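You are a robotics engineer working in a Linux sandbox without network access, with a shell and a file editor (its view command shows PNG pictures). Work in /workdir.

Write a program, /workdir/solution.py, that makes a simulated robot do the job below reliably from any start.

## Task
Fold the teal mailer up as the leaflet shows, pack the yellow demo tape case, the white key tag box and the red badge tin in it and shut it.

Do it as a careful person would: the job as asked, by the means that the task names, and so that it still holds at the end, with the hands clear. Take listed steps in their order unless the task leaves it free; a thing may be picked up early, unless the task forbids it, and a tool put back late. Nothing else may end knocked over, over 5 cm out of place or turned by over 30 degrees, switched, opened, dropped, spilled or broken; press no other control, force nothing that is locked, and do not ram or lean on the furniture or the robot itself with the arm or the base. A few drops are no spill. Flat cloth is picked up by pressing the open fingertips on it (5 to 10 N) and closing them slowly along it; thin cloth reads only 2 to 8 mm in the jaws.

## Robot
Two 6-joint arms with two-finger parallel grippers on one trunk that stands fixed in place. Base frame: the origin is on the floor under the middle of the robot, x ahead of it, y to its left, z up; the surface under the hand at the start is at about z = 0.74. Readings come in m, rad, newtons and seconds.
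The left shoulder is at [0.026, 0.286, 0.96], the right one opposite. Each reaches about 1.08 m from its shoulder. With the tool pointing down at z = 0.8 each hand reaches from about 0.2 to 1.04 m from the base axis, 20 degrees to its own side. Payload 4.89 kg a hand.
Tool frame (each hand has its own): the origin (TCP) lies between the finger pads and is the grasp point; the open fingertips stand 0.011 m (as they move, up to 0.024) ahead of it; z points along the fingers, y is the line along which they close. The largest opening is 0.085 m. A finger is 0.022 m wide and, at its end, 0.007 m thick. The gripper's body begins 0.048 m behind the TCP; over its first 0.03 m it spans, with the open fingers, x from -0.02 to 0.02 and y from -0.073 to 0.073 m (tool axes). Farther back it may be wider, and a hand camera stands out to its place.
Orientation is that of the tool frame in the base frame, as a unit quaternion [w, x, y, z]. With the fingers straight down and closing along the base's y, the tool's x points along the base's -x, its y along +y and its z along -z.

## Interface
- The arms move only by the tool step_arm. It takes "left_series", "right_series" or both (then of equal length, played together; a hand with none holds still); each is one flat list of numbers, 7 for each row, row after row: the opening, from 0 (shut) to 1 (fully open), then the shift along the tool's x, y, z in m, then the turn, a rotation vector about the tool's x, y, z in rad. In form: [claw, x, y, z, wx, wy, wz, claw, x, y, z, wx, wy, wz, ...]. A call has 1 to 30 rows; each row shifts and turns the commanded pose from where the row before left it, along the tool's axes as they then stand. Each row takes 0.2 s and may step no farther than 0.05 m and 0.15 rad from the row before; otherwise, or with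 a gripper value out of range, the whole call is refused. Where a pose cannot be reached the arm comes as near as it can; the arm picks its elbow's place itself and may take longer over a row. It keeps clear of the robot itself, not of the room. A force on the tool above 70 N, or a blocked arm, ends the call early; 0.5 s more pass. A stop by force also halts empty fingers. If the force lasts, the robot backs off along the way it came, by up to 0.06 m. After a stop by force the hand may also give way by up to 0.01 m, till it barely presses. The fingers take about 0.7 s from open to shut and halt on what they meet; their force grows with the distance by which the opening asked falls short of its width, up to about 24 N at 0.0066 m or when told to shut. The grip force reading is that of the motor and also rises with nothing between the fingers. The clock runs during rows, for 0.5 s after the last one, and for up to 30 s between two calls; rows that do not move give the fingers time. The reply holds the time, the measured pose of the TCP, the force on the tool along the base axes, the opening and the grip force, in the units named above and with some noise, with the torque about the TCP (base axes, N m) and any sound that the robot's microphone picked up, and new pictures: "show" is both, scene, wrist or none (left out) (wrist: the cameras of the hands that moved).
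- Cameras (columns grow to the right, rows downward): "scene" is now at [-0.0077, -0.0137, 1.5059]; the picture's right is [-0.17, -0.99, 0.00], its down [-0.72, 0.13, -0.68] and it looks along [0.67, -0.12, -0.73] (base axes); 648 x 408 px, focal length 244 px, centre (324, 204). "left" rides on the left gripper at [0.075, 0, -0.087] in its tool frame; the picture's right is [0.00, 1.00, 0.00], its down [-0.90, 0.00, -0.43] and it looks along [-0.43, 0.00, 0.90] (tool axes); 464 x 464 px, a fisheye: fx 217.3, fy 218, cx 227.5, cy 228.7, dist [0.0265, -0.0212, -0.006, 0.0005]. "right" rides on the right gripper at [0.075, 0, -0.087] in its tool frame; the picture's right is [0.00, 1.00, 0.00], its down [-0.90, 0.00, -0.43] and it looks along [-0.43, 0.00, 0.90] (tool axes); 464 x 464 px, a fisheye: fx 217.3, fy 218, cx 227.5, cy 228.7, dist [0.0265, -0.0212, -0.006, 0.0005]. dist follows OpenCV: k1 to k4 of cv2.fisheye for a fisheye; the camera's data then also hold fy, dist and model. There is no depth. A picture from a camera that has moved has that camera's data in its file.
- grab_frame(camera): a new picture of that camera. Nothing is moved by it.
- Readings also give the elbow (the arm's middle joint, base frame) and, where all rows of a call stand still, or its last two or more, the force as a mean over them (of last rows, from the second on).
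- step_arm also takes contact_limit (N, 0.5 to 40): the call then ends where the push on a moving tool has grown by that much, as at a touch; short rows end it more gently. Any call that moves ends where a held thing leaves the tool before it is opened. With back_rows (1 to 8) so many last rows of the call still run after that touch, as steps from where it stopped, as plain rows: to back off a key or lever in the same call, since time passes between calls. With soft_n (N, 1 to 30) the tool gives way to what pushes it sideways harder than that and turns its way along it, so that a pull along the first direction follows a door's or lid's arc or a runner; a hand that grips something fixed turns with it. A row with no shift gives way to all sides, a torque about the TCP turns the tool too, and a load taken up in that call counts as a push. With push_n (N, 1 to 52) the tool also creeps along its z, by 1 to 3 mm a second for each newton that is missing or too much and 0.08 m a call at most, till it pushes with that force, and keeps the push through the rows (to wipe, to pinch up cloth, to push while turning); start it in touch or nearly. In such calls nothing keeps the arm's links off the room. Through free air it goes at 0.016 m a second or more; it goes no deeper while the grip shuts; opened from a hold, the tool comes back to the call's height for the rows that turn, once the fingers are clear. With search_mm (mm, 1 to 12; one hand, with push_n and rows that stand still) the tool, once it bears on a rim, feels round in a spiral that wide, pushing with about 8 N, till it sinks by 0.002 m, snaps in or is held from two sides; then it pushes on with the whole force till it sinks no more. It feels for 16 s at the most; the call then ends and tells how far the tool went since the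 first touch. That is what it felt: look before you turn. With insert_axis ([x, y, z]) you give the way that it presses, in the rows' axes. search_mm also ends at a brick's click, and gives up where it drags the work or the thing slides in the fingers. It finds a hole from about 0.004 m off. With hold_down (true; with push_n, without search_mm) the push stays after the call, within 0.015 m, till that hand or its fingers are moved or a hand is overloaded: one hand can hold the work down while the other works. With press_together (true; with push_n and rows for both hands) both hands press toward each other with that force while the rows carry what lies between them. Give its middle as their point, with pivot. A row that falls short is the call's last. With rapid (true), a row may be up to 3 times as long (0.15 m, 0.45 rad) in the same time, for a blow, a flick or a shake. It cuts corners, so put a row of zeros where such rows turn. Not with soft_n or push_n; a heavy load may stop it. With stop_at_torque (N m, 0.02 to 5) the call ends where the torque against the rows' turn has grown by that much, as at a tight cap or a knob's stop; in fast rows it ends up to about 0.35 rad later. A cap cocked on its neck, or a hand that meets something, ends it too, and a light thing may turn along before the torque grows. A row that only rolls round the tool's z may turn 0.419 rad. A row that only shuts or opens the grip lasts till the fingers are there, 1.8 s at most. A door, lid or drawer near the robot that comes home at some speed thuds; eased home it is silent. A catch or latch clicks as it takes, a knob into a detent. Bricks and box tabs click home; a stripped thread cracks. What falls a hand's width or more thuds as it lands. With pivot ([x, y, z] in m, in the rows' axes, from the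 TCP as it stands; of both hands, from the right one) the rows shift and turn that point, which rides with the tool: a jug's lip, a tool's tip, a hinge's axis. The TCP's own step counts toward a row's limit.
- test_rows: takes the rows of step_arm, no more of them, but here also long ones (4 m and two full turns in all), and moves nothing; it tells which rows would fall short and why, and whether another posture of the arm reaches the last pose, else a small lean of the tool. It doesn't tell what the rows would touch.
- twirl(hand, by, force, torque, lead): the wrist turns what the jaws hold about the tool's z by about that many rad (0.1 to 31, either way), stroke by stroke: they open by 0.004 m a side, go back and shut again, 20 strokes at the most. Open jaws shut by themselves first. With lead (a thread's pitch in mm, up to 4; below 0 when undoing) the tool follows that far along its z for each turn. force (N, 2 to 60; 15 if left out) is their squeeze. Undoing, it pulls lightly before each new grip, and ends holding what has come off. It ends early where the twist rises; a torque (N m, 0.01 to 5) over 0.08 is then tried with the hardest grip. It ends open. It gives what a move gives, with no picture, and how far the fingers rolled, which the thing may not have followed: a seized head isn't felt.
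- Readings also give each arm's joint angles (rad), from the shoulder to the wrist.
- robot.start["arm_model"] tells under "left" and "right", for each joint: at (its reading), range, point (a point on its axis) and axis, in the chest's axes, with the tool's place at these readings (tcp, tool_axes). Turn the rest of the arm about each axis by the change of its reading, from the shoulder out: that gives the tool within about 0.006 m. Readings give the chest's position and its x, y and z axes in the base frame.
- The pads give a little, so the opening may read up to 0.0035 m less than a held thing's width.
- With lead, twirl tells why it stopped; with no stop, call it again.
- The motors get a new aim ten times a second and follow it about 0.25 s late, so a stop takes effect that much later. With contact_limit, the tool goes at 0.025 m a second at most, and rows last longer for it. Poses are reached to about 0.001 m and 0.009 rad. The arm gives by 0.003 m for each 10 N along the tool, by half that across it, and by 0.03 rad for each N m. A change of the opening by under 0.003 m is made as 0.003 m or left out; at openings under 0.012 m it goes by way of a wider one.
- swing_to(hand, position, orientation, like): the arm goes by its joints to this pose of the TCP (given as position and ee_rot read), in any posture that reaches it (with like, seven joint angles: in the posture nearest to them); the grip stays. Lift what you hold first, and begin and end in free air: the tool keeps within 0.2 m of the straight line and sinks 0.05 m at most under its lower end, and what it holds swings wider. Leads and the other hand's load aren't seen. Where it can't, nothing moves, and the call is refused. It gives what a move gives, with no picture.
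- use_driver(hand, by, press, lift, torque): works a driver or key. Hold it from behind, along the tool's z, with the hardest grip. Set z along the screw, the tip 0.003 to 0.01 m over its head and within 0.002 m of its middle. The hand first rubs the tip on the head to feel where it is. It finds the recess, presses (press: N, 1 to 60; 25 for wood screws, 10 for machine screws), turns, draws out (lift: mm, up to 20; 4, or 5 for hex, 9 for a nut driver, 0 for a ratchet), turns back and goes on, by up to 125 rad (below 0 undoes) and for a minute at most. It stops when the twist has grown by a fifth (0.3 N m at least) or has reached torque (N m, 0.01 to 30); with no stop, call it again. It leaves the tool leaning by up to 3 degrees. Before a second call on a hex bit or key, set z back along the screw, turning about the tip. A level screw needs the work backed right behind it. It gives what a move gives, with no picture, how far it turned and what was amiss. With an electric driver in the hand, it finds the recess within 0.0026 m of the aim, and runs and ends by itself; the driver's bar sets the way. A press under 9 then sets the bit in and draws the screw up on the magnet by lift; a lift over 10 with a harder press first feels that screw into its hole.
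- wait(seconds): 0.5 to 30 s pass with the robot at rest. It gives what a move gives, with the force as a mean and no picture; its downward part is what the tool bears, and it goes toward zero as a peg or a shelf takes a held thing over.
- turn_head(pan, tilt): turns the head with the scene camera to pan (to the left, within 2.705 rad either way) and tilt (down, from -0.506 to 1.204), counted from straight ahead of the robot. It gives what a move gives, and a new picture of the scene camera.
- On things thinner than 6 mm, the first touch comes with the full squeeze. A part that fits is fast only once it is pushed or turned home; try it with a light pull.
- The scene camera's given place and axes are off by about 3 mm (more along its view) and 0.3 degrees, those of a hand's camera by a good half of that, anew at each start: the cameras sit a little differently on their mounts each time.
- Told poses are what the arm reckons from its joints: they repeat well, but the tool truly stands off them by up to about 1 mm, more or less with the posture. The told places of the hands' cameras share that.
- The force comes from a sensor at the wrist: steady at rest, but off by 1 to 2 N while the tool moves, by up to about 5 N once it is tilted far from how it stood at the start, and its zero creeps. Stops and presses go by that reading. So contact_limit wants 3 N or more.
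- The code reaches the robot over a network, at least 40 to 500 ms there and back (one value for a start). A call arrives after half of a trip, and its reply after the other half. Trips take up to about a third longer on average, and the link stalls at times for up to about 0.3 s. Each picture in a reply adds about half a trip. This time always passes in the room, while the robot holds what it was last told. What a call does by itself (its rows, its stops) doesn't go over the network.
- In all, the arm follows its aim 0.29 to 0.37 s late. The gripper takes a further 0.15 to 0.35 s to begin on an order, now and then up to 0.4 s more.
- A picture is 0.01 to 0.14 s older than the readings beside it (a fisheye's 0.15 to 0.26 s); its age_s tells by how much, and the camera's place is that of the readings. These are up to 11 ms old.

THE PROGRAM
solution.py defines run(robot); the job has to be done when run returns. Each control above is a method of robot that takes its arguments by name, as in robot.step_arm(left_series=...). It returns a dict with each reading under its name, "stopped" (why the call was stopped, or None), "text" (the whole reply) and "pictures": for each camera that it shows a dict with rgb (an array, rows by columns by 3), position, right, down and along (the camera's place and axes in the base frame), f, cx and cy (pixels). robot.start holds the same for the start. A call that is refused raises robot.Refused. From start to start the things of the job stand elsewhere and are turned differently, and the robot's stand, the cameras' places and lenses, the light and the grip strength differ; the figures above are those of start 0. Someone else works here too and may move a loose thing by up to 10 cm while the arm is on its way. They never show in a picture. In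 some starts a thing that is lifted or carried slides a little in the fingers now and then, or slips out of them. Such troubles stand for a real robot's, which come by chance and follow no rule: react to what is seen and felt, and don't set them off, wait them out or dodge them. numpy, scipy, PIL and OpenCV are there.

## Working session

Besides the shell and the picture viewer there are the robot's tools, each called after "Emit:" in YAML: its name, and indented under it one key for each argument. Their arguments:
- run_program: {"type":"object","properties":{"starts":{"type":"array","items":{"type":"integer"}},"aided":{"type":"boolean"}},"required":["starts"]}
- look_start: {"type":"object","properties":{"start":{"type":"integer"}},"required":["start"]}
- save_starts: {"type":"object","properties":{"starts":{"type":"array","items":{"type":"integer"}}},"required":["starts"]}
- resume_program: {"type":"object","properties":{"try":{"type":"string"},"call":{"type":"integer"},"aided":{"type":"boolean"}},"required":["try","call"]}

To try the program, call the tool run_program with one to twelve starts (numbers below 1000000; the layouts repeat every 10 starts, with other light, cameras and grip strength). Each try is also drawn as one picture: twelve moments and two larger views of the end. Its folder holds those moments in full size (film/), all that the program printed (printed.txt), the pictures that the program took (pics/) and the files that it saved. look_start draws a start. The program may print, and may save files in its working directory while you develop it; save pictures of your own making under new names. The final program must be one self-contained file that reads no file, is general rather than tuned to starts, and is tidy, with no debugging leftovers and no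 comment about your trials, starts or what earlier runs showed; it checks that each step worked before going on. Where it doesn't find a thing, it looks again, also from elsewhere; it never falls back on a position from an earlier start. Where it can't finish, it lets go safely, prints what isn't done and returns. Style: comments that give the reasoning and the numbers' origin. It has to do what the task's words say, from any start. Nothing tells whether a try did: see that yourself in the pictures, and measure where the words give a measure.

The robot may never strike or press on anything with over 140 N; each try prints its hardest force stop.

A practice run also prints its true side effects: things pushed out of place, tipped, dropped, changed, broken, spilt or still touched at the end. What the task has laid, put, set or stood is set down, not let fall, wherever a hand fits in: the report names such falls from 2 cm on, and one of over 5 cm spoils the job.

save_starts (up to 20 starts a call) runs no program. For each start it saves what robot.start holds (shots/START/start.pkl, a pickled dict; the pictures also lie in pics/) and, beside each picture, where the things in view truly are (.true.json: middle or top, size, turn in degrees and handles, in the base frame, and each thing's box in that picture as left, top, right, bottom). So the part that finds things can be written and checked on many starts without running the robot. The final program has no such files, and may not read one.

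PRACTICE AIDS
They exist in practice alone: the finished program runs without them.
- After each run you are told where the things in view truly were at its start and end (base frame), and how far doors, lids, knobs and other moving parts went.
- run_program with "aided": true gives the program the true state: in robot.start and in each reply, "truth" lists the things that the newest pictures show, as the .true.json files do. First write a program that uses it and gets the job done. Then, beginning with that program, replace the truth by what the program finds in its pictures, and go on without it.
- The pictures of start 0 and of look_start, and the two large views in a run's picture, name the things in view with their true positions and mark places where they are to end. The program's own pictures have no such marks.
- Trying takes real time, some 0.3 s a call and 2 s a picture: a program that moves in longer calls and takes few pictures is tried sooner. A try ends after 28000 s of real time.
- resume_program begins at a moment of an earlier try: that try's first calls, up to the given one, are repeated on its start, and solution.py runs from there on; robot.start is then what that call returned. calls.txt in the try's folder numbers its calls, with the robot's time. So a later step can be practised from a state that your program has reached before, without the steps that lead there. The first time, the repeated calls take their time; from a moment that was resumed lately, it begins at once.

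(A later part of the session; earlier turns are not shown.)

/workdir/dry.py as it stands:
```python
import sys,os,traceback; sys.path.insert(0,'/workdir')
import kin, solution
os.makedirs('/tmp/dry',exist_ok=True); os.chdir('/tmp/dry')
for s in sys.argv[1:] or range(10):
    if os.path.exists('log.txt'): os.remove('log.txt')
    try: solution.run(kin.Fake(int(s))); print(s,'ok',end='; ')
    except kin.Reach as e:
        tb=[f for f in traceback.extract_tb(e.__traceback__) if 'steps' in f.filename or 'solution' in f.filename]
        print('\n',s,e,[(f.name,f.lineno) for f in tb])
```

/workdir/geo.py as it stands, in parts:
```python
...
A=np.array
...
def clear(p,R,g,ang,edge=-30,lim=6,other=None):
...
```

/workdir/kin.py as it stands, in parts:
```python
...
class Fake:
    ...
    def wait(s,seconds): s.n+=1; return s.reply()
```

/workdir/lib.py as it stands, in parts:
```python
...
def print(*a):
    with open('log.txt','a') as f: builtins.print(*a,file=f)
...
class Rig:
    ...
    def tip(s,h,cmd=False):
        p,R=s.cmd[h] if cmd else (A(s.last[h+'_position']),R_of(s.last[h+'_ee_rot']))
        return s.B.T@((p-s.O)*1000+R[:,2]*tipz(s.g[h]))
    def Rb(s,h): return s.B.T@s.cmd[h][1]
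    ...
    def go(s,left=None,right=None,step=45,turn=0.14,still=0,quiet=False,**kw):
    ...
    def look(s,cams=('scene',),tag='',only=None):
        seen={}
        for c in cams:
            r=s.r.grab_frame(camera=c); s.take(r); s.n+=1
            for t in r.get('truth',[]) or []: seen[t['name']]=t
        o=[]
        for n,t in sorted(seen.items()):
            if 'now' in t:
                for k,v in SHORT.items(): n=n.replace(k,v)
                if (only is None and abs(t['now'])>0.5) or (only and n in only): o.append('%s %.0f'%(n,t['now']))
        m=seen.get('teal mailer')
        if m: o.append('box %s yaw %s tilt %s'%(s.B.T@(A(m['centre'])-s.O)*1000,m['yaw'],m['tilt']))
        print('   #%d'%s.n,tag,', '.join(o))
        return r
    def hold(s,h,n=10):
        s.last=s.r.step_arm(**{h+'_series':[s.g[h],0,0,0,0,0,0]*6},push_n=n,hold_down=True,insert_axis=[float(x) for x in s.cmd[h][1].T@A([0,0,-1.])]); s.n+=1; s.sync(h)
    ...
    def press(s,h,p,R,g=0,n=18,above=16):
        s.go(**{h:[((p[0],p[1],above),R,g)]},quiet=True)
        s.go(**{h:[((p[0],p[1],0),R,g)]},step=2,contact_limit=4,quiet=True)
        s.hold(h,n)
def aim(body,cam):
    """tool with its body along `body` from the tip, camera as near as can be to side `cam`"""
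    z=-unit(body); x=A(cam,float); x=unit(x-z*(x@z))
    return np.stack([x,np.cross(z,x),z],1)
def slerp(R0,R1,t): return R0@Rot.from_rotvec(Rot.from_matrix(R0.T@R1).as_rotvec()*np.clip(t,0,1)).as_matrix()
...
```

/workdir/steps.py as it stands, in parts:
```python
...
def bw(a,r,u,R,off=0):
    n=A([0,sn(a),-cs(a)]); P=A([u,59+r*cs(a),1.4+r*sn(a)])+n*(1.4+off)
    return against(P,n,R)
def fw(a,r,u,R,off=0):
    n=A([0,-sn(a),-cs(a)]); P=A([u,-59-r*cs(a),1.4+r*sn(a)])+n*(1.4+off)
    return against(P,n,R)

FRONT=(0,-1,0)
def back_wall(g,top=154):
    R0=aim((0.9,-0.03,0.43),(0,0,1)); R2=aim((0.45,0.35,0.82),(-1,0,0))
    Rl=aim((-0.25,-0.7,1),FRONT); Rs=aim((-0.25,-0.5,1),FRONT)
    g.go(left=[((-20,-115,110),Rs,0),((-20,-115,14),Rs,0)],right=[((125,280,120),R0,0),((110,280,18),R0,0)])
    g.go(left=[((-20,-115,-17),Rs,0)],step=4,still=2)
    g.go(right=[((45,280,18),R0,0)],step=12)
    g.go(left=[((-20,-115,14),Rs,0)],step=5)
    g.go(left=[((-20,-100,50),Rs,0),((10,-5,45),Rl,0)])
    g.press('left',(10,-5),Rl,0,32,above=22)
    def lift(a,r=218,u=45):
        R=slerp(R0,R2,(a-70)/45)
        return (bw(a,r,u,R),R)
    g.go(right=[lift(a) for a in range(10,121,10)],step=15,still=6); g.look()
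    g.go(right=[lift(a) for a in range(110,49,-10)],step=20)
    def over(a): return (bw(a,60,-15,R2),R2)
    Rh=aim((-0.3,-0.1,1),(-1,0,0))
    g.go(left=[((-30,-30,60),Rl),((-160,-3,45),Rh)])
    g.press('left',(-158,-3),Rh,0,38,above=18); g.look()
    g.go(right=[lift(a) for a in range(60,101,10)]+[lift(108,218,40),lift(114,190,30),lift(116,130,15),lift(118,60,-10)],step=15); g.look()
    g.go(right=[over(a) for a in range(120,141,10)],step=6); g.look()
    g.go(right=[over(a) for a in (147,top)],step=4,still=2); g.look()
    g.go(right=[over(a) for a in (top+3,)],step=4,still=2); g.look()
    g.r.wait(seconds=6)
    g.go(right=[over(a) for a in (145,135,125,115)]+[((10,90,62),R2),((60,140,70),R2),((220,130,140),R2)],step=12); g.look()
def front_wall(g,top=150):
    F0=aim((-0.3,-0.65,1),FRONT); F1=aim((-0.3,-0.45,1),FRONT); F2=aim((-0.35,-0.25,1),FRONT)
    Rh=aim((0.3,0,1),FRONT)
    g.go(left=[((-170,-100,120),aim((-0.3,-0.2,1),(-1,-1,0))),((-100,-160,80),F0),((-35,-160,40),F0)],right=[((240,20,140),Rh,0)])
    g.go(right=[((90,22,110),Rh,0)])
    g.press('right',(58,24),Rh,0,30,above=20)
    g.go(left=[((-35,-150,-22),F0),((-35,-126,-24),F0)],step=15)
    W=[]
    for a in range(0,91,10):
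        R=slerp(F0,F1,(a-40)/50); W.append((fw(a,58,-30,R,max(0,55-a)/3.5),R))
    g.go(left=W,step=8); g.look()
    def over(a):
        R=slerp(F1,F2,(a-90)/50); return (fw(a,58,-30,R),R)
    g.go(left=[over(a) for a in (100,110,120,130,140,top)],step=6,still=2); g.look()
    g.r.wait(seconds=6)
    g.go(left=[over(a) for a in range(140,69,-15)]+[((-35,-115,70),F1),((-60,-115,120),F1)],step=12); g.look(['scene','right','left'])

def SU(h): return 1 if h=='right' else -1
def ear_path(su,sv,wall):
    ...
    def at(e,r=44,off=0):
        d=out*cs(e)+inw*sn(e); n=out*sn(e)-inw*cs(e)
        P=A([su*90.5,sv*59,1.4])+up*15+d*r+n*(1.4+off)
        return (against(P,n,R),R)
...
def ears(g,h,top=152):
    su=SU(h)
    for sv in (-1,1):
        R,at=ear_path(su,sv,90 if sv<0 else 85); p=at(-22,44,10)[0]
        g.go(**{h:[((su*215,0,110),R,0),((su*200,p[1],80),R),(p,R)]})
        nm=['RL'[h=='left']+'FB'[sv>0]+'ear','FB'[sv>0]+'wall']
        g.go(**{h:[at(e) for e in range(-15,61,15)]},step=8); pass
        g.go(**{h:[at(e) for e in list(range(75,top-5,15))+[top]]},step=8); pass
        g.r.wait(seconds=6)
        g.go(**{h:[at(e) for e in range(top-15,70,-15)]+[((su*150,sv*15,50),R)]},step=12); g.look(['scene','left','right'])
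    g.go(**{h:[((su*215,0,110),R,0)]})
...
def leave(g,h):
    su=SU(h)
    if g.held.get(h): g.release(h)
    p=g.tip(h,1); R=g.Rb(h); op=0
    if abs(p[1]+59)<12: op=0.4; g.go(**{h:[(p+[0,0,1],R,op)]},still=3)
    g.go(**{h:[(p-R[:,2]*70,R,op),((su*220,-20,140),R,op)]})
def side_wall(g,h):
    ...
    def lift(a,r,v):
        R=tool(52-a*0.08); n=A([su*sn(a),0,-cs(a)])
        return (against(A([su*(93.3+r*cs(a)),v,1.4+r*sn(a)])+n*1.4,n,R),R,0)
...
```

View /workdir/pics/leaf.png

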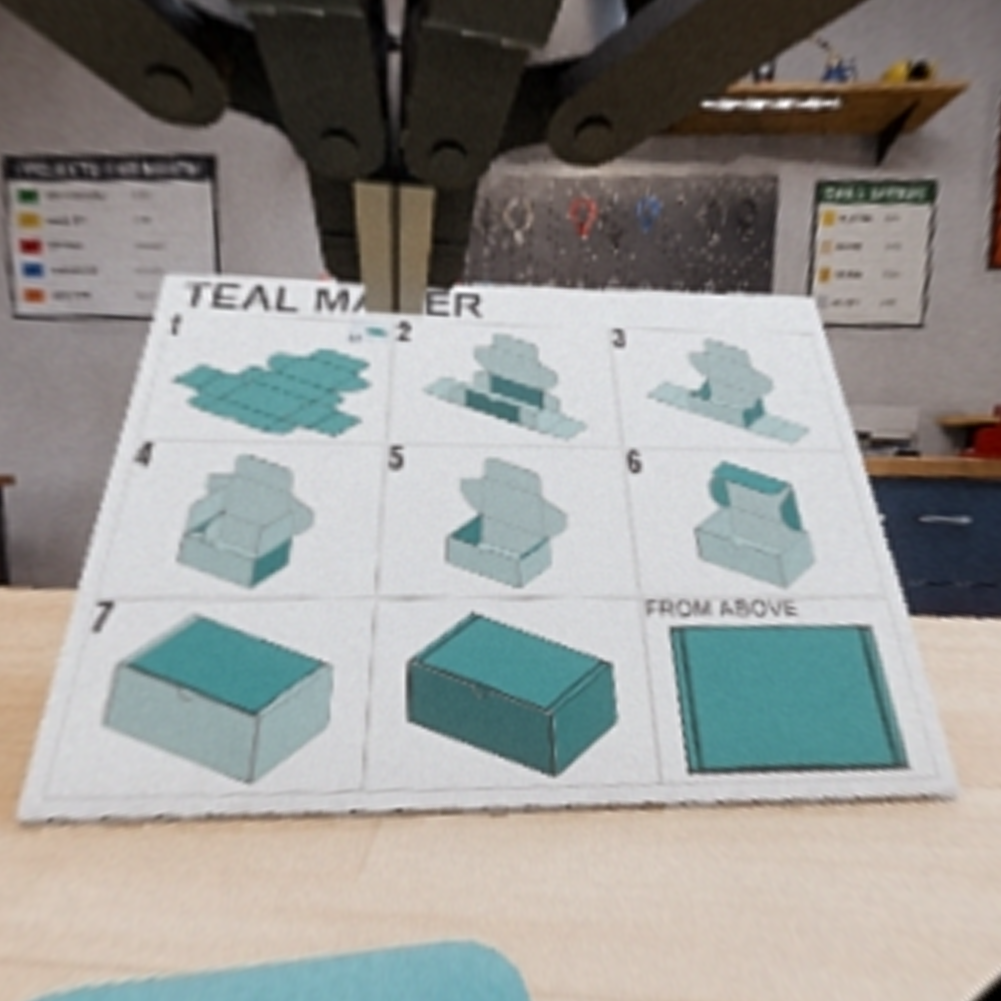

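```bash
cd /workdir && ls runs; cat runs/022*/log.txt | cut -c1-220; echo; cat runs/020*/log.txt | cut -c1-220
```

```text
002_start0
003_start0
004_start0
005_start0
006_start8
007_start8
008_start8
009_start8
010_start8
011_start2
012_start3
013_start4
014_start4
015_start4
016_start2
017_start2
018_start0
019_start7
020_start7
021_start3
022_start3
#1 l [-161.6   78.6  110. ] F [ 0.4 -0.2  0. ] | r [162.   78.7 110. ] F [ 0.2 -0.2 -0.3] 
table 0.41104476941511336 -0.716538704886279
#7 l [-142.  -164.5    0.8] F [0.6 1.3 2.9] | r [150.  -69.2  -0.2] F [-0.6  2.3  2.8] 
#8 l [-158.    76.4  109.3] F [-0.  -0.1  0. ] | r [159.4  76.3 109.8] F [0.  0.1 0.1] 
   #9  box [ 4. -0.  2.] yaw -90.0 tilt 0
#10 l [ -18.7 -115.2   13.7] F [ 0.3 -1.5  1.9] | r [109.8 279.3  17.9] F [ 0.5  0.2 -0.4] 
#11 l [ -18.5 -114.6  -17.5] F [ 0.3 -0.8  2. ] 
#12 r [ 44.6 279.4  17.8] F [ 0.3  0.1 -0.2] 
#13 l [ -18.6 -114.8   13.5] F [ 0.5 -1.3 -0.1] 
#14 l [11.5 -4.3 45.1] F [ 0.6 -1.6  1. ] 
#17 hold left [11.1 -4.1  8.7] [-6.4 -3.8 32.6] 
#19 r [ 34.5 -41.  193. ] F [0.  1.7 0.1] 
   #20  Bwall 114, Fwall -2, lid 7, flap 2, box [-2. -3.  1.] yaw -88.0 tilt 0
#21 r [ 49.7 206.9 157.6] F [-0.  -0.1 -0.1] 
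#22 release left [11.2 -4.2 13.8] [ 0.5 -1.4  1. ] 
#23 l [-159.7   -3.9   45.8] F [ 0.5 -0.4  0.8] 
#26 hold left [-157.8   -3.4    5.1] [-5.1 -7.2 36.3] 
   #27  Bwall 54, Fwall -2, Ltop 1, lid 1, flap 1, box [-2. -4.  2.] yaw -88.0 tilt 0
#28 r [-19.7  40.6  57.5] F [1.  2.7 1.1] 
   #29  Bwall 112, Lwing -4, Ltop 1, lid -2, flap 1, box [-2. -4.  2.] yaw -88.0 tilt 0
#30 r [-24.2  22.7  44.8] F [2.  2.6 3.9] 
   #31  Bwall 134, Fwall -2, Lwing -29, Ltop 1, lid -4, box [-2. -4.  1.] yaw -88.0 tilt 0
#32 r [-23.6  11.6  38.5] F [ 3.2  7.9 11.5] 
   #33  Bwall 143, Fwall -2, LBear -13, Lwing -10, Ltop 1, RBear -13, box [-2. -9.  1.] yaw -90.0 tilt 0
#34 r [-23.7   9.2  36. ] F [ 3.6  8.2 10.6] 
   #35  Bwall 146, Fwall -1, LBear -21, Lwing -10, Ltop 1, RBear -21, box [ -2. -10.   1.] yaw -90.0 tilt 0
#37 r [219.5 129.  139.2] F [ 0.   0.8 -0.1] 
   #38  Bwall 128, Fwall -1, LBear -12, Lwing -7, Ltop 1, lid 1, RBear -12, box [ -2. -10.   2.] yaw -90.0 tilt 0
#39 release left [-158.4   -3.8   11.4] [-0.8  0.2  1.6] 
#40 l [ -34.3 -159.5   40. ] F [ 0.4 -0.9  1.3] | r [239.2  18.8 139.8] F [-0.6  1.2 -0.6] heard: thud, thud
#41 r [ 89.   20.7 109.6] F [-0.3  0.4 -0.6] 
#44 hold right [57.  23.6  0.7] [-1.1 -6.4 28.7] 
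#45 l [ -35.5 -126.   -23.2] F [ 0.9 -2.1  1. ] 
#46 l [-28.7 -70.5  55.9] F [ 0.2 -0.8  1.1] 
   #47  box [ 350. -497. -679.] yaw -9.0 tilt 75
#48 l [-21.7 -20.   32.6] F [-0.  -0.4  2. ] 
   #49  box [ 350. -497. -679.] yaw -9.0 tilt 75
#50 l [ -59.2 -115.7  121.1] F [-0.  -0.5  0.7] 
   #53  box [ 350. -497. -679.] yaw -9.0 tilt 75
#54 release right [57.2 23.5 12.1] [-0.3  0.2 -0.6] 
#55 r [220.  -20.3 139.1] F [-0.2  0.2 -0.6] 
#56 l [-32.2 -59.8  46.4] F [-0.8  0.4  2. ] gap 42.8 
#57 l [-32.6 -59.   46.3] F [-0.7  1.   1. ] 
   #60  box [ 350. -497. -679.] yaw -9.0 tilt 75
#61 r [122.1 -96.9  20.9] F [ 0.8  0.  -0.2] 
#62 r [118.9 -32.1  10.1] F [ 1.  -0.3  0.4] 
#63 r [ 57.5 -26.1  10.2] F [ 1.2  0.6 -0.4] 
#64 r [149.9 -15.   49.8] F [ 1.1  0.2 -0.1] 
   #67  box [   0.    0. -679.] yaw -9.0 tilt 75
#68 r [164.6  98.2  51.9] F [1.2 0.1 0.3] right hand out of reach, approached as far as the arm can: row 7 (row 7: the arm would meet the robot's body; short by 0.021 m and 0.0 rad)

   #3  Bwall 82, Fwall 90, LBear 90, LFear 90, Lin 111, Lwing 1, Lout 90, Ltop 69, RBear 86, RFear 87, box [ 617. -164.  742.] yaw -90.0 tilt 0
#4 hold left [-89.4  -0.2  38.9] [-3.2 -3.3 14.3] 

   #7  Bwall 83, Fwall 90, LBear 90, LFear 90, Lin 111, Lwing 1, Lout 90, Ltop 69, RBear 86, RFear 87, box [ 1. -0.  2.] yaw -90.0 tilt 0
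#8 hold left [-89.3  -0.1  38.9] [-6.3 -7.  30.2] 

   #11  Bwall 83, Fwall 90, LBear 90, LFear 90, Lin 111, Lwing 1, Lout 90, Ltop 69, RBear 86, RFear 87, box [ 1. -0.  2.] yaw -90.0 tilt 0
#12 hold left [-89.1   0.6  37.2] [-8.8 -8.6 42.7] 

   #15  Bwall 83, Fwall 90, LBear 90, LFear 90, Lin 109, Lwing 1, Lout 90, Ltop 71, RBear 86, RFear 87, box [ 1. -0.  2.] yaw -90.0 tilt 0
   drift left [  0.1  -0.9 -21.4]
#16 l [-89.   -0.3  25.8] F [-0.2  0.6 -1.1] gap 17.2 
   #19  Bwall 83, Fwall 90, LBear 90, LFear 90, Lin 109, Lwing 1, Lout 90, Ltop 70, RBear 86, RFear 87, box [-1.  0.  2.] yaw -90.0 tilt 0
#20 l [-89.1  -0.4  25.8] F [ 0.5  0.7 -0.3] gap 34.1 
   #23  Bwall 83, Fwall 90, LBear 90, LFear 90, Lin 109, Lwing 1, Lout 90, Ltop 70, RBear 86, RFear 87, box [-1.  0.  2.] yaw -90.0 tilt 0
```

View /workdir/start0/pics/000_scene.png

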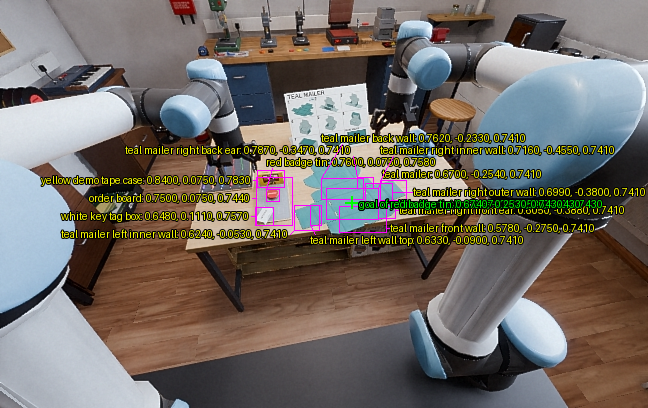

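```bash
cd /workdir
git init -q . 2>/dev/null; cat > .gitignore <<'E'
runs/
shots/
pics/
start0/
__pycache__/
looks/
E
git add -A >/dev/null 2>&1; git commit -qm "state before context 3" ; cat runs/021*/log.txt | cut -c1-200 | sed -n 5,40p
cat > /tmp/t1.py <<'E'
import sys; sys.path.insert(0,'/workdir')
from steps import *
import geo
for lean,v in ((0.7,-5),(1.0,-12),(1.25,-14)):
  Rl=aim((-0.25,-lean,1),FRONT)
  for a in (120,130,136,140,145):
    print_=builtins.print
    print_(lean,v,a,geo.clear((10,v,9),Rl,0,{'Bwall':a},edge=-38,lim=8))
E
python /tmp/t1.py
```

```text
   #9  box [ 3. -0.  2.] yaw -90.0 tilt 0
#10 l [ -18.6 -110.1   13.2] F [ 0.5 -0.7  2.1] | r [109.4 279.2  18.2] F [0.6 0.3 0. ] 
#11 l [ -18.2 -109.6  -17.5] F [ 0.3 -0.5  2.3] 
#12 r [ 44.  279.1  18.1] F [1.5 0.6 0.2] 
#13 l [ -18.  -109.4   13.6] F [ 0.6 -1.3  1.3] 
#14 l [  1.8 -13.3  44.7] F [ 1.1 -2.3  2. ] 
#17 hold left [  1.7 -13.   11. ] [-5.9 -2.9 37.5] 
   #18  Bwall 7, Fwall -2, lid 6, box [-2. -6.  1.] yaw -89.0 tilt 0
#19 r [ 48.8 233.2 130.5] F [ 1.   1.1 -1.5] 
   #20  Bwall 34, lid 12, flap 2, box [-2. -6.  1.] yaw -89.0 tilt 0
#21 r [ 35.3  30.1 221.6] F [ 0.3  1.4 -0.4] 
   #22  Bwall 93, lid 8, flap 2, box [-1. -6.  1.] yaw -89.0 tilt 0
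#23 r [-0.8 40.4 57. ] F [0.6 2.  1.7] 
   #24  Bwall 111, lid 1, box [-1. -6.  1.] yaw -89.0 tilt 0
#25 r [-0.9 18.1 40.1] F [-1.  11.4  3.7] 
   #26  Bwall 139, Fwall -2, LBear -8, lid -6, RBear -8, box [-1. -6.  1.] yaw -89.0 tilt 0
#27 r [218.7 128.7 140.2] F [ 0.1  0.5 -0.2] 
   #28  Bwall 79, Fwall -2, LBear -1, RBear -1, box [-1. -7.  1.] yaw -89.0 tilt 0
#29 release left [  1.5 -12.8  14.2] [ 1.3 -2.6  0.6] 
#30 l [ -35.  -159.7   40.6] F [ 1.  -0.7  1. ] | r [238.4  19.5 140.2] F [-0.3  0.8 -0.8] 
#31 r [ 88.4  21.4 109.8] F [ 0.5  0.1 -0.4] 
#34 hold right [57.  23.8  2.9] [-1.4 -6.  30.6] 
#35 l [ -35.9 -129.3  -23.6] F [-1.3 -9.6  0.6] 
#36 l [-29.3 -70.9  55.6] F [-0.4 -3.7 -0.1] 
   #37  Bwall 76, Fwall 92, RBear -1, box [-1. -3.  1.] yaw -90.0 tilt 0
#38 l [-22.5 -20.1  34.2] F [-3.3 -7.   9.6] 
   #39  Bwall 76, Fwall 148, LBear -1, LFear -28, RBear -1, RFear -28, box [-1. -3.  1.] yaw -90.0 tilt 0
#40 l [ -60.  -114.7  120.5] F [ 0.6 -0.6  0.9] 
   #43  Bwall 76, Fwall 87, LBear -1, LFear -15, RBear -1, RFear -15, box [-1. -3.  1.] yaw -90.0 tilt 0
#44 release right [56.6 23.5 13.7] [-0.1 -0.1 -0.4] 
#45 r [220.8 -20.5 139. ] F [-0.1  0.5 -0.3] 
#46 l [-32.9 -60.   45.9] F [-0.9  0.1  1.2] gap 42.8 
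#47 l [-32.7 -58.4  46.1] F [-0.2 -0.3  0.7] gap 2.8 
   #50  Bwall 75, Fwall 90, LBear -1, LFear -15, RFear -15, box [-2.  1.  2.] yaw -90.0 tilt 0
#51 r [122.4 -97.6  21.3] F [0.8 0.7 0.1] 
#52 r [119.  -32.6  10.9] F [ 1.1 -0.9 -0.2] 
0.7 -5 120 ['pad/base -1', 'pad/table 1', 'foll/base 7']
0.7 -5 130 ['pad/base -1', 'pad/table 1', 'foll/base 7', 'body/lid -1', 'body/flap -1', 'wrist/flap -1']
0.7 -5 136 ['pad/base -1', 'pad/table 1', 'foll/base 7', 'spring/lid -1', 'coup/lid -1', 'body/lid -1', 'body/flap -1', 'wrist/flap -1']
0.7 -5 140 ['pad/base -1', 'pad/table 1', 'foll/base 7', 'foll/lid 3', 'spring/lid -1', 'coup/lid -1', 'body/lid -1', 'body/flap -1', 'wrist/flap -1']
0.7 -5 145 ['pad/base -1', 'pad/lid 5', 'pad/table 1', 'foll/base 7', 'foll/lid -1', 'spring/lid -1', 'coup/lid -1', 'body/lid -1', 'body/flap -1', 'wrist/flap -1']
1.0 -12 120 ['pad/base -1', 'pad/table -0', 'foll/base 5', 'foll/table 7']
1.0 -12 130 ['pad/base -1', 'pad/table -0', 'foll/base 5', 'foll/table 7']
1.0 -12 136 ['pad/base -1', 'pad/table -0', 'foll/base 5', 'foll/table 7', 'body/lid 1', 'body/flap 1', 'wrist/flap -1']
1.0 -12 140 ['pad/base -1', 'pad/table -0', 'foll/base 5', 'foll/table 7', 'spring/lid 7', 'coup/lid 7', 'body/lid -1', 'body/flap -1', 'wrist/flap 1']
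1.0 -12 145 ['pad/base -1', 'pad/table -0', 'foll/base 5', 'foll/lid 6', 'foll/table 7', 'spring/lid -1', 'coup/lid -1', 'body/lid -1', 'body/flap -1', 'wrist/flap -1']
1.25 -14 120 ['pad/base -1', 'pad/table -1', 'foll/base 3', 'foll/table 6']
1.25 -14 130 ['pad/base -1', 'pad/table -1', 'foll/base 3', 'foll/table 6']
1.25 -14 136 ['pad/base -1', 'pad/table -1', 'foll/base 3', 'foll/table 6']
1.25 -14 140 ['pad/base -1', 'pad/table -1', 'foll/base 3', 'foll/table 6', 'body/lid 3', 'body/flap 4', 'wrist/flap 2']
1.25 -14 145 ['pad/base -1', 'pad/table -1', 'foll/base 3', 'foll/table 6', 'spring/lid 5', 'coup/lid 4', 'body/lid -1', 'body/flap -1', 'wrist/flap 1']bash: git: command not found
```

```bash
cd /workdir && rm -f .gitignore && mkdir -p bak && cp steps.py bak/steps_022.py && cat >> geo.py <<'E'
def sweep(W,ang,edge=-38,lim=6,skip=(),n=6):
    from lib import slerp
    worst={}
    for j,(a,b) in enumerate(zip(W,W[1:] or W)):
        for t in np.linspace(0,1,n):
            ga=a[2] if len(a)>2 else 0; gb=b[2] if len(b)>2 else 0
            for c in clear(A(a[0])*(1-t)+A(b[0])*t,slerp(a[1],b[1],t),ga*(1-t)+gb*t,ang,edge,lim):
                k,d=c.split()
                if any(s in k for s in skip): continue
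                if k not in worst or float(d)<worst[k][0]: worst[k]=(float(d),round(j+t,1))
    return worst
E
cat > /tmp/t1.py <<'E'
import sys; sys.path.insert(0,'/workdir')
from steps import *
import geo
P=builtins.print
Rl=aim((-0.25,-1.3,1),FRONT); F0=aim((-0.3,-0.65,1),FRONT); Rm=aim((-0.45,-1.0,1),FRONT)
W=[((5,-13,15),Rl),((-5,-60,16),Rl),((-60,-100,16),Rm),((-170,-130,30),F0)]
for a in (135,138): P(a,geo.sweep(W,{'Bwall':a},lim=12,skip=('base','table','Fwall','Fear')))
for a in (140,150,158): P(a,geo.sweep(W[-1:],{'Bwall':a},lim=25))
R2=aim((0.45,0.35,0.82),(-1,0,0))
for a,r in ((135,66),(145,57),(157,51)):
    P(a,bw(a,r,-15,R2),geo.clear(bw(a,r,-15,R2),R2,0,{'Bwall':a},lim=10))
E
python /tmp/t1.py
```

```text
135 {}
138 {'body/lid': (7.0, np.float64(0.0)), 'body/flap': (7.0, np.float64(0.0)), 'wrist/flap': (8.0, np.float64(0.0))}
140 {}
150 {}
158 {}
135 [-24.8  22.2  50.7] ['pad/Bwall 0', 'pad/lid 5', 'foll/Bwall 10', 'foll/lid 10']
145 [-24.8  20.9  37.6] ['pad/Bwall -0']
157 [-24.8  14.5  27.2] ['pad/Bwall -0']
```

```bash
cd /workdir && python - <<'E'
s=open('steps.py').read()
a=s.index("    def over(a): return (bw(a,60,-15,R2),R2)"); b=s.index("def front_wall")
s=s[:a]+'''    def over(a): return (bw(a,np.interp(a,(118,135,155),(70,64,48)),-15,R2),R2)
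    Rh=aim((-0.35,-0.1,1),(-1,0,0))
    g.go(left=[((-30,-30,60),Rl),((-192,-3,45),Rh)])
    g.press('left',(-190,-3),Rh,0,38,above=18)
    g.go(right=[lift(a) for a in range(60,101,10)]+[lift(108,218,40),lift(114,190,30),lift(116,130,15),lift(118,70,-10)],step=15)
    g.go(right=[over(a) for a in (126,135,145,top)],step=5,still=2); g.look()
    p=over(top)[0]
    for _ in range(2):
        g.go(right=[(g.tip('right',1)-[0,0,g.tip('right')[2]-p[2]],R2)],still=2); g.look()
    g.r.wait(seconds=6)
    g.go(right=[over(a) for a in (150,145,135,125,115)]+[((10,90,62),R2),((60,140,70),R2),((220,130,140),R2)],step=8); g.look()
'''+s[b:]
s=s.replace("g.go(left=[((-170,-100,120),aim((-0.3,-0.2,1),(-1,-1,0)))","g.go(left=[((-195,-5,60),g.Rb('left')),((-190,-100,120),aim((-0.3,-0.2,1),(-1,-1,0)))")
s=s.replace("p=at(-22,44,10)[0]","p=at(-32,44,10)[0]").replace("for e in range(-15,61,15)","for e in range(-30,61,15)")
open('steps.py','w').write(s)
E
cat > /tmp/t1.py <<'E'
import sys; sys.path.insert(0,'/workdir')
from steps import *
import geo
P=builtins.print
Rh=aim((-0.35,-0.1,1),(-1,0,0))
for a in range(60,161,10): P(a,geo.clear((-190,-3,5),Rh,0,{'Bwall':a},lim=30)[:], )
E
python /tmp/t1.py | sed "s/'pad\/\(L\(out\|top\|in\)\|table\)[^,]*,//g" | cut -c1-200; python dry.py
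```

```text
60 [    'foll/Lout 25', 'foll/Ltop 20', 'foll/Lin 9', 'foll/table 12']
70 [    'foll/Lout 25', 'foll/Ltop 20', 'foll/Lin 9', 'foll/table 12']
80 [    'foll/Lout 25', 'foll/Ltop 20', 'foll/Lin 9', 'foll/table 12']
90 [    'foll/Lout 25', 'foll/Ltop 20', 'foll/Lin 9', 'foll/table 12']
100 [    'foll/Lout 25', 'foll/Ltop 20', 'foll/Lin 9', 'foll/table 12']
110 [    'foll/Lout 25', 'foll/Ltop 20', 'foll/Lin 9', 'foll/table 12']
120 [    'foll/Lout 25', 'foll/Ltop 20', 'foll/Lin 9', 'foll/table 12']
130 [    'foll/Lout 25', 'foll/Ltop 20', 'foll/Lin 9', 'foll/table 12']
140 [    'foll/Lout 25', 'foll/Ltop 20', 'foll/Lin 9', 'foll/table 12']
150 [    'foll/Lout 25', 'foll/Ltop 20', 'foll/Lin 9', 'foll/table 12']
160 [    'foll/Lout 25', 'foll/Ltop 20', 'foll/Lin 9', 'foll/table 12']
0 ok; 1 ok; 2 ok; 3 ok; 4 ok; 5 ok; 6 ok; 7 ok; 8 ok; 9 ok; 
```

```bash
cd /workdir && python - <<'E'
s=open('lib.py').read()
s=s.replace("""        print('   #%d'%s.n,tag,', '.join(o))
""","""        print('   #%d'%s.n,tag,', '.join(o))
        assert not (m and m['centre'][2]<0.7)
""")
open('lib.py','w').write(s)
E
```

```text
(no output)
```

Emit:
run_program:
  starts: [3]
  aided: true

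```text
start 3: the program crashed; ended at 248 s after 99 calls; force stops 0; side effects: tape mailer flap is still touched; picture: runs/023_start3/film.png
truly, at the start (base frame, m): teal mailer middle [0.672, -0.256, 0.741], turned -108.0 degrees; yellow demo tape case middle [0.733, 0.123, 0.783], turned -89.0 degrees; teal mailer inside top [0.676, -0.257, 0.743], turned -108.0 degrees; white key tag box middle [0.554, 0.165, 0.757], turned -14.0 degrees; red badge tin middle [0.653, 0.122, 0.758], turned -89.0 degrees; green patch plug middle [0.762, 0.268, 0.754], turned -90.0 degrees; yellow patch plug middle [0.762, 0.228, 0.754], turned -90.0 degrees; red patch plug middle [0.762, 0.308, 0.754], turned -90.0 degrees; blue patch plug middle [0.762, 0.348, 0.754], turned -90.0 degrees; order board middle [0.643, 0.121, 0.744], turned -89.0 degrees; orange patch plug middle [0.762, 0.388, 0.754], turned -90.0 degrees; purple patch plug middle [0.762, 0.428, 0.754], turned -90.0 degrees; green patch lead middle [0.895, 0.268, 0.752]; yellow patch lead middle [0.895, 0.228, 0.752]; red patch lead middle [0.895, 0.308, 0.752]; patch lead board middle [0.895, 0.328, 0.744], turned -90.0 degrees
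truly, at the end (base frame, m): teal mailer middle [0.383, -0.159, 0.657], turned -139.0 degrees; yellow demo tape case middle [0.731, 0.129, 0.783], turned -94.0 degrees; teal mailer inside top [0.383, -0.163, 0.66], turned -139.0 degrees; white key tag box middle [0.556, 0.184, 0.757], turned -19.0 degrees; red badge tin middle [0.651, 0.134, 0.758], turned -94.0 degrees; teal mailer left inner wall middle [0.494, -0.063, 0.802], turned to 0.0 degrees (shut 90.0, open 0.0); teal mailer left back ear middle [0.438, -0.168, 0.783], turned to -28.3 degrees (shut 90.0, open 0.0); teal mailer left wall top middle [0.474, -0.081, 0.775], turned to 0.1 degrees (shut 90.0, open 0.0); teal mailer left outer wall middle [0.453, -0.099, 0.747], turned to 1.6 degrees (shut 90.0, open 0.0); teal mailer left front ear middle [0.421, -0.023, 0.703], turned to 0.3 degrees (shut 90.0, open 0.0); teal mailer back wall middle [0.371, -0.21, 0.701], turned to 92.4 degrees (shut 90.0, open 0.0); teal mailer left lid wing middle [0.355, -0.141, 0.824], turned to -0.8 degrees (shut 90.0, open 0.0); order board middle [0.641, 0.135, 0.744], turned -94.0 degrees; teal mailer lid middle [0.295, -0.191, 0.749], turned to 16.0 degrees (shut 90.0, open 0.0); teal mailer right back ear middle [0.314, -0.275, 0.627], turned to -31.6 degrees (shut 90.0, open 0.0); teal mailer front wall middle [0.357, -0.076, 0.622], turned to -0.0 degrees (shut 90.0, open 0.0)
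truly, parts that move: teal mailer left back ear turns from 90 (shut) to 0 (open) degrees: 0 at the start, -64.6 to 0 on the way, -28.3 at the end; teal mailer right back ear turns from 90 (shut) to 0 (open) degrees: 0 at the start, -64.6 to 0 on the way, -31.6 at the end; teal mailer left wall top turns from 90 (shut) to 0 (open) degrees: 0 at the start, -3.5 to 0.1 on the way, 0.1 at the end; teal mailer right wall top turns from 90 (shut) to 0 (open) degrees: 0 at the start, 0 to 0.1 on the way, -0 at the end; teal mailer left outer wall turns from 90 (shut) to 0 (open) degrees: -0 at the start, -4.7 to 1.6 on the way, 1.6 at the end; teal mailer right outer wall turns from 90 (shut) to 0 (open) degrees: -0 at the start, -0.1 to 0.4 on the way, -0.1 at the end; teal mailer left inner wall turns from 90 (shut) to 0 (open) degrees: 0 at the start, -3 to 0.9 on the way, 0 at the end; teal mailer right inner wall turns from 90 (shut) to 0 (open) degrees: 0 at the start, 0 to 0 on the way, -0 at the end
Traceback (most recent call last):
  File "solution.py", line 7, in run
    leave(g,'left'); grip_front(g,'right'); ears(g,'left')
                                            ~~~~^^^^^^^^^^
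  File "/workdir/steps.py", line 120, in ears
    g.go(**{h:[at(e) for e in range(top-15,70,-15)]+[((su*150,sv*15,50),R)]},step=12); g.look(['scene','left','right'])
                                                                                       ~~~~~~^^^^^^^^^^^^^^^^^^^^^^^^^^
  File "/workdir/lib.py", line 121, in look
    assert not (m and m['centre'][2]<0.7)
           ^^^^^^^^^^^^^^^^^^^^^^^^^^^^^^
AssertionError
```

```bash
cd /workdir && cat runs/023*/log.txt | cut -c1-200 | sed -n 12,90p
```

```text
#19 r [ 35.  -41.  194.2] F [0.3 1.6 0. ] 
   #20  Bwall 114, Fwall -2, lid 7, flap 2, box [-1. -4.  1.] yaw -89.0 tilt 0
#21 r [ 49.5 206.9 158.3] F [ 0.4  0.5 -0.5] 
#22 release left [11.6 -4.4 14.1] [-0.1 -1.3  0.7] 
#23 l [-191.8   -2.6   46.3] F [ 0.3 -0.3  1.1] 
#26 hold left [-189.9   -2.6    5.5] [-4.1 -7.2 36.9] 
#27 r [-19.3  35.   67.3] F [0.5 1.9 2. ] 
#28 r [-24.4  20.   36.4] F [-0.8  3.1 19.3] 
   #29  Bwall 143, Fwall -2, LBear -11, Lin 1, Ltop -1, lid 1, RBear -11, box [-1. -3.  1.] yaw -89.0 tilt 0
#30 r [-24.2  20.6  30.8] F [-1.2  1.8 27.5] 
   #31  Bwall 147, Fwall -2, LBear -23, Lin 1, Ltop -1, lid 1, RBear -23, box [-1. -3.  1.] yaw -89.0 tilt 0
#32 r [-24.3  19.8  28.4] F [-1.6  0.1 28.2] 
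   #33  Bwall 150, Fwall -2, LBear -33, Lin 1, Ltop -1, lid 1, RBear -33, box [-1. -3.  1.] yaw -89.0 tilt 0
#35 r [220.5 129.7 140.7] F [ 0.1  0.7 -1.1] 
   #36  Bwall 95, LBear -32, Lin 1, Ltop -1, RBear -32, box [-1. -3.  2.] yaw -89.0 tilt 0
#37 release left [-189.7   -2.2   11.9] [-0.5  0.3  1. ] 
#38 l [ -34.4 -160.    39.9] F [-0.3 -1.2  1.4] | r [240.7  20.2 140.6] F [-0.2  0.2 -0.3] 
#39 r [ 90.2  22.2 110.2] F [ 0.2  0.3 -0.5] 
#42 hold right [59.1 24.3  3.4] [-0.2 -4.7 24.3] 
#43 l [ -34.5 -126.6  -23.5] F [ 1.  -1.6  1.7] 
#44 l [-29.1 -70.4  55.1] F [-0.  -0.9  0.7] 
   #45  Bwall 114, lid 26, RBear -25, Rwing 17, flap 1, box [-34.  77.   1.] yaw -85.0 tilt 0
#46 l [-22.4 -21.6  31.7] F [ 0.4 -4.8  1.4] 
   #47  Bwall 112, lid 28, RBear -25, Rwing 18, flap -20, box [-34.  78.   1.] yaw -85.0 tilt 0
#48 l [ -59.4 -115.5  120.3] F [-0.1 -0.5  0.4] 
   #51  Bwall 113, lid 27, RBear -25, Rwing 18, flap -8, box [-33.  79.   1.] yaw -85.0 tilt 0
#52 release right [58.5 23.7 14.3] [-0.1  0.7 -0.7] 
#53 r [219.2 -20.1 139.9] F [ 0.5  0.6 -0.7] 
#54 l [-32.9 -60.4  45.8] F [-0.1  0.6  1.5] gap 42.8 
#55 l [-32.1 -58.6  45.6] F [-0.4 -0.1  1.4] 
   #58  Bwall 100, lid 19, Rwing 8, flap -8, box [-34.  76.   1.] yaw -87.0 tilt 0
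#59 r [ 116.6 -102.9   21.9] F [ 0.6  0.5 -0.5] 
#60 r [118.6 -32.2  10.8] F [ 0.8  0.5 -0.5] 
#61 r [ 58.  -25.1  10.6] F [ 1.4  1.  -1. ] 
#62 r [149.9 -14.5  50.8] F [ 0.2 -0.3 -0.6] 
   #65  Bwall 97, lid 19, RBear -25, Rwing 8, flap -8, box [-1.1 -1.9  1. ] yaw -88.0 tilt 0
#66 r [116.6 104.5  19.7] F [0.9 0.3 0.4] 
#67 r [119.1  34.5  14.3] F [ 0.6  1.1 -0.3] 
#68 r [57.2 27.9 12.5] F [-0.1  0.4 -0.7] 
#69 r [150.1  15.4  50.4] F [ 0.4  0.1 -0.7] 
   #72  Bwall 96, lid 18, RBear -32, Rwing 8, flap -8, box [-20.9 -54.    1. ] yaw -103.0 tilt 0
#73 r [214.9  -0.3 110.9] F [ 0.2  0.4 -0.7] 
#74 l [-220.2  -20.7  141.2] F [0.6 0.5 1. ] 
#75 r [ 32.9 -60.1  47. ] F [ 1.4 -0.1  2.4] gap 43.2 
#76 r [ 32.5 -58.2  46.2] F [ 0.2  0.5 -0.2] 
   #79  Bwall 138, lid 18, RBear -32, Rwing 8, flap -8, box [-22.1 -57.9   1. ] yaw -104.0 tilt 0
#80 l [-116.4 -103.5   22.3] F [-1.2  0.8  3.3] 
#81 l [-118.9  -32.3   11.7] F [-1.5  0.8  2.6] 
#82 l [-57.8 -25.6  11.6] F [-0.9  1.7  2.6] 
#83 l [-149.5  -15.1   50.9] F [-0.8  1.2  1.9] 
   #86  Bwall 102, LBear -28, Lin -3, Lwing -1, Lout -5, Ltop -4, lid 16, RBear -32, Rwing 8, box [ 43.6 -92.2 -29. ] yaw -129.0 tilt 35
#87 l [-117.5  104.8   20.1] F [-1.1  1.5  2.4] 
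#88 l [-119.2   34.5   15.3] F [-0.8  1.6  2.3] 
#89 l [-57.3  27.8  13.1] F [-1.2  0.7  2.6] 
#90 l [-149.7   14.3   50.5] F [-0.6  1.3  3. ] 
   #93  Bwall 92, LBear -28, Lwing -1, Lout 2, lid 16, RBear -32, box [  15.9 -121.8  -83. ] yaw -139.0 tilt 52
```

View /workdir/runs/023_start3/film.png

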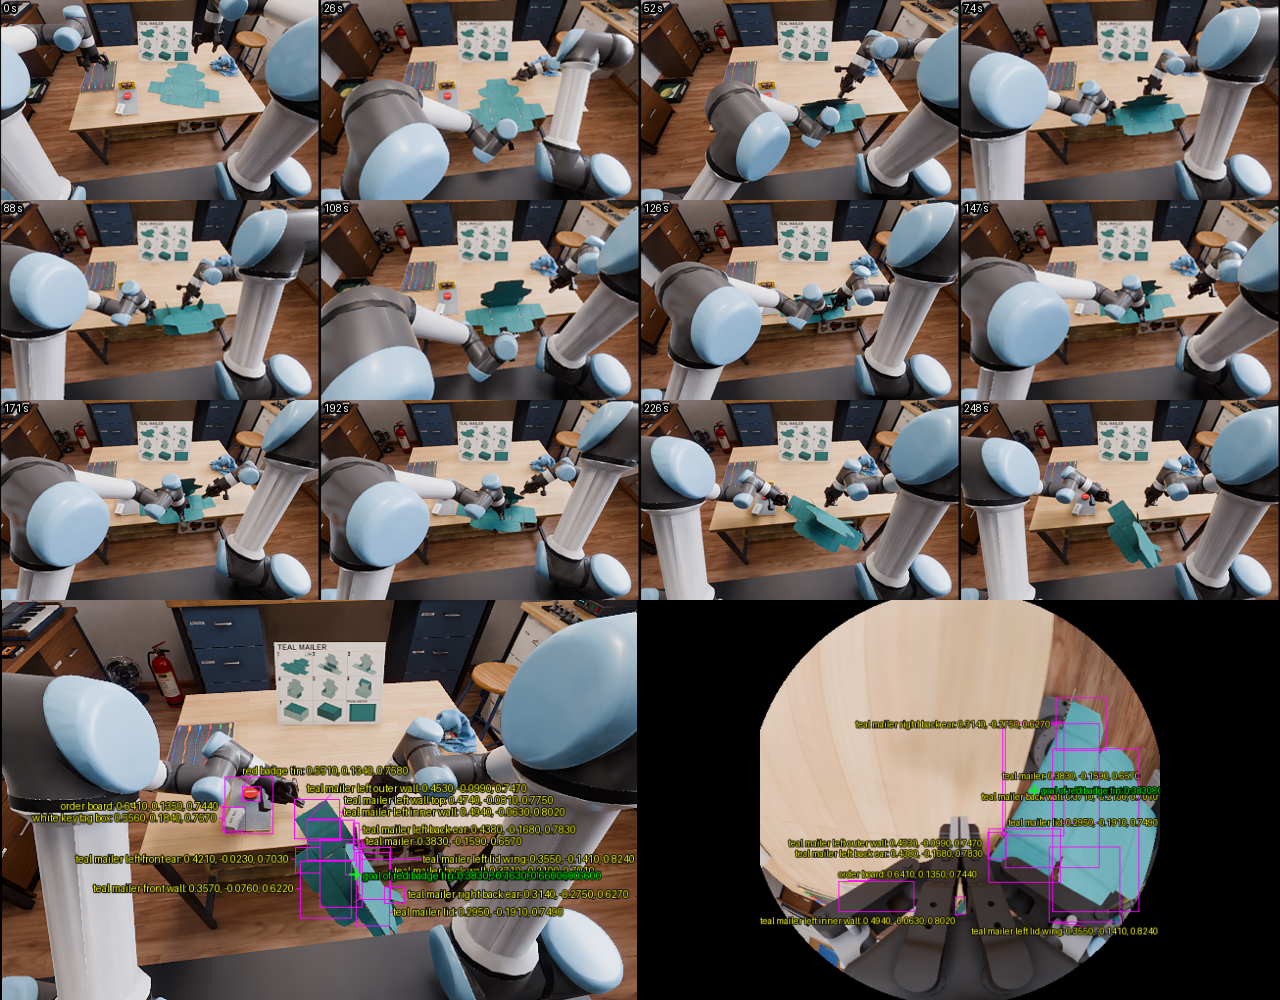

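```bash
cd /workdir && cat > /tmp/t1.py <<'E'
import sys; sys.path.insert(0,'/workdir')
from steps import *
import geo
P=builtins.print
def mn(p,R):
    w=99,''
    for fa,fe in ((90,0),(130,0),(140,-8),(152,-40)):
        for c in geo.clear(p,R,0,{'Bwall':95,'RBear':-15,'Fwall':fa,'RFear':fe},lim=30):
            k,d=c.split()
            if any(x in k for x in ('base','table','Rout','Rtop','Rin')): continue
            w=min(w,(float(d),k))
    return w
for cam in ((0,-1,0),(1,0,0)):
  for lu in (0.3,0.7,1.0):
    for lv in (-0.1,-0.2,-0.3):
        R=aim((lu,lv,1),cam)
        P(cam,lu,lv,[ (v,)+mn((62,v,7),R) for v in (24,30,36)])
E
python /tmp/t1.py
```

```text
(0, -1, 0) 0.3 -0.1 [(24, -1.0, 'body/Rwing'), (30, -1.0, 'body/Rwing'), (36, -1.0, 'body/Rwing')]
(0, -1, 0) 0.3 -0.2 [(24, -1.0, 'spring/Fwall'), (30, 1.0, 'body/Rwing'), (36, -1.0, 'body/Rwing')]
(0, -1, 0) 0.3 -0.3 [(24, -1.0, 'foll/Fwall'), (30, 0.0, 'spring/Fwall'), (36, 3.0, 'spring/Fwall')]
(0, -1, 0) 0.7 -0.1 [(24, -1.0, 'body/Rwing'), (30, -1.0, 'body/Rwing'), (36, -1.0, 'body/Rwing')]
(0, -1, 0) 0.7 -0.2 [(24, -1.0, 'spring/Fwall'), (30, -1.0, 'body/Rwing'), (36, -1.0, 'body/Rwing')]
(0, -1, 0) 0.7 -0.3 [(24, -1.0, 'body/RFear'), (30, -1.0, 'cam/RFear'), (36, -1.0, 'cam/RFear')]
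(0, -1, 0) 1.0 -0.1 [(24, 0.0, 'body/Rwing'), (30, -1.0, 'body/Rwing'), (36, -1.0, 'body/Rwing')]
(0, -1, 0) 1.0 -0.2 [(24, -1.0, 'spring/RFear'), (30, -1.0, 'cam/RFear'), (36, -1.0, 'body/Rwing')]
(0, -1, 0) 1.0 -0.3 [(24, -1.0, 'body/RFear'), (30, 0.0, 'cam/RFear'), (36, -1.0, 'cam/RFear')]
(1, 0, 0) 0.3 -0.1 [(24, -1.0, 'body/Rwing'), (30, -1.0, 'body/Rwing'), (36, -1.0, 'body/Rwing')]
(1, 0, 0) 0.3 -0.2 [(24, -1.0, 'coup/Bwall'), (30, -1.0, 'body/Rwing'), (36, -1.0, 'body/Rwing')]
(1, 0, 0) 0.3 -0.3 [(24, -1.0, 'coup/Fwall'), (30, -1.0, 'coup/Bwall'), (36, -1.0, 'body/Rwing')]
(1, 0, 0) 0.7 -0.1 [(24, -1.0, 'body/Rwing'), (30, -1.0, 'body/Rwing'), (36, -1.0, 'body/Rwing')]
(1, 0, 0) 0.7 -0.2 [(24, -1.0, 'coup/Bwall'), (30, -1.0, 'body/Rwing'), (36, -1.0, 'body/Rwing')]
(1, 0, 0) 0.7 -0.3 [(24, -1.0, 'body/RFear'), (30, -1.0, 'coup/Bwall'), (36, -1.0, 'body/Rwing')]
(1, 0, 0) 1.0 -0.1 [(24, -1.0, 'coup/Bwall'), (30, -1.0, 'body/Rwing'), (36, -1.0, 'body/Rwing')]
(1, 0, 0) 1.0 -0.2 [(24, -1.0, 'coup/Fwall'), (30, -1.0, 'body/Rwing'), (36, -1.0, 'body/Rwing')]
(1, 0, 0) 1.0 -0.3 [(24, -1.0, 'body/RFear'), (30, -1.0, 'body/RFear'), (36, -1.0, 'body/Rwing')]
```

```bash
cd /workdir && python - <<'E'
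s=open('steps.py').read()
a=s.index("    p=over(top)[0]\n"); b=s.index("    g.go(right=[over(a) for a in (150,145")
s=s[:a]+"    g.r.wait(seconds=6); g.go(right=[over(top)]); g.look()\n"+s[b:]
s=s.replace("def back_wall(g,top=154)","def back_wall(g,top=158)").replace("np.interp(a,(118,135,155),(70,64,48))","np.interp(a,(118,135,160),(70,64,48))")
a=s.index("def front_wall"); b=s.index("def SU(h)")
s=s[:a]+'''def front_wall(g,top=158):
    F0=aim((-0.3,-0.65,1),FRONT); F1=aim((-0.3,-0.45,1),FRONT); F2=aim((-0.35,-0.25,1),FRONT)
    Rh=aim((0.35,-0.12,1),FRONT)
    g.go(left=[((-195,-5,60),g.Rb('left')),((-190,-100,120),aim((-0.3,-0.2,1),(-1,-1,0))),((-100,-160,80),F0),((-35,-160,40),F0)],right=[((260,60,140),aim((0.35,0,1),(-1,-1,0))),((240,-5,100),Rh,0)])
    g.go(right=[((90,0,50),Rh,0)])
    g.press('right',(58,2),Rh,0,30,above=20)
    g.go(left=[((-35,-150,-22),F0),((-35,-126,-24),F0)],step=15)
    def lift(a):
        R=slerp(F0,F1,(a-40)/50); return (fw(a,58,-30,R,max(0,55-a)/3.5),R)
    g.go(left=[lift(a) for a in range(0,101,10)],step=8,still=3); g.look()
    g.go(left=[lift(a) for a in range(90,39,-10)],step=10)
    g.go(right=[((62,2,30),Rh),((190,-3,30),Rh)])
    g.press('right',(190,-3),Rh,0,38,above=18); g.look()
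    def over(a):
        R=slerp(F1,F2,(a-90)/50); return (fw(a,np.interp(a,(90,118,135,160),(58,67,63,48)),-30,R),R)
    g.go(left=[lift(a) for a in range(50,91,10)],step=8)
    g.go(left=[over(a) for a in (100,110,118,126,135,145,top)],step=5,still=2); g.look()
    g.r.wait(seconds=6); g.go(left=[over(top)]); g.look()
    g.go(left=[over(a) for a in (150,145,135,125,110,95,80)]+[((-35,-115,70),F1),((-60,-115,120),F1)],step=8); g.look(['scene','right','left'])

'''+s[b:]
s=s.replace("    g.go(**{h:[(p-R[:,2]*70,R,op),((su*220,-20,140),R,op)]})","    g.go(**{h:[(p-R[:,2]*70,R,op),((su*220,-20,140),R,op)]})")
s=s.replace("p=at(-32,44,10)[0]","p=at(-36,44,8)[0]")
open('steps.py','w').write(s)
E
python dry.py
```

```text
0 ok; 1 ok; 2 ok; 3 ok; 4 ok; 5 ok; 6 ok; 7 ok; 8 ok; 9 ok; 
```

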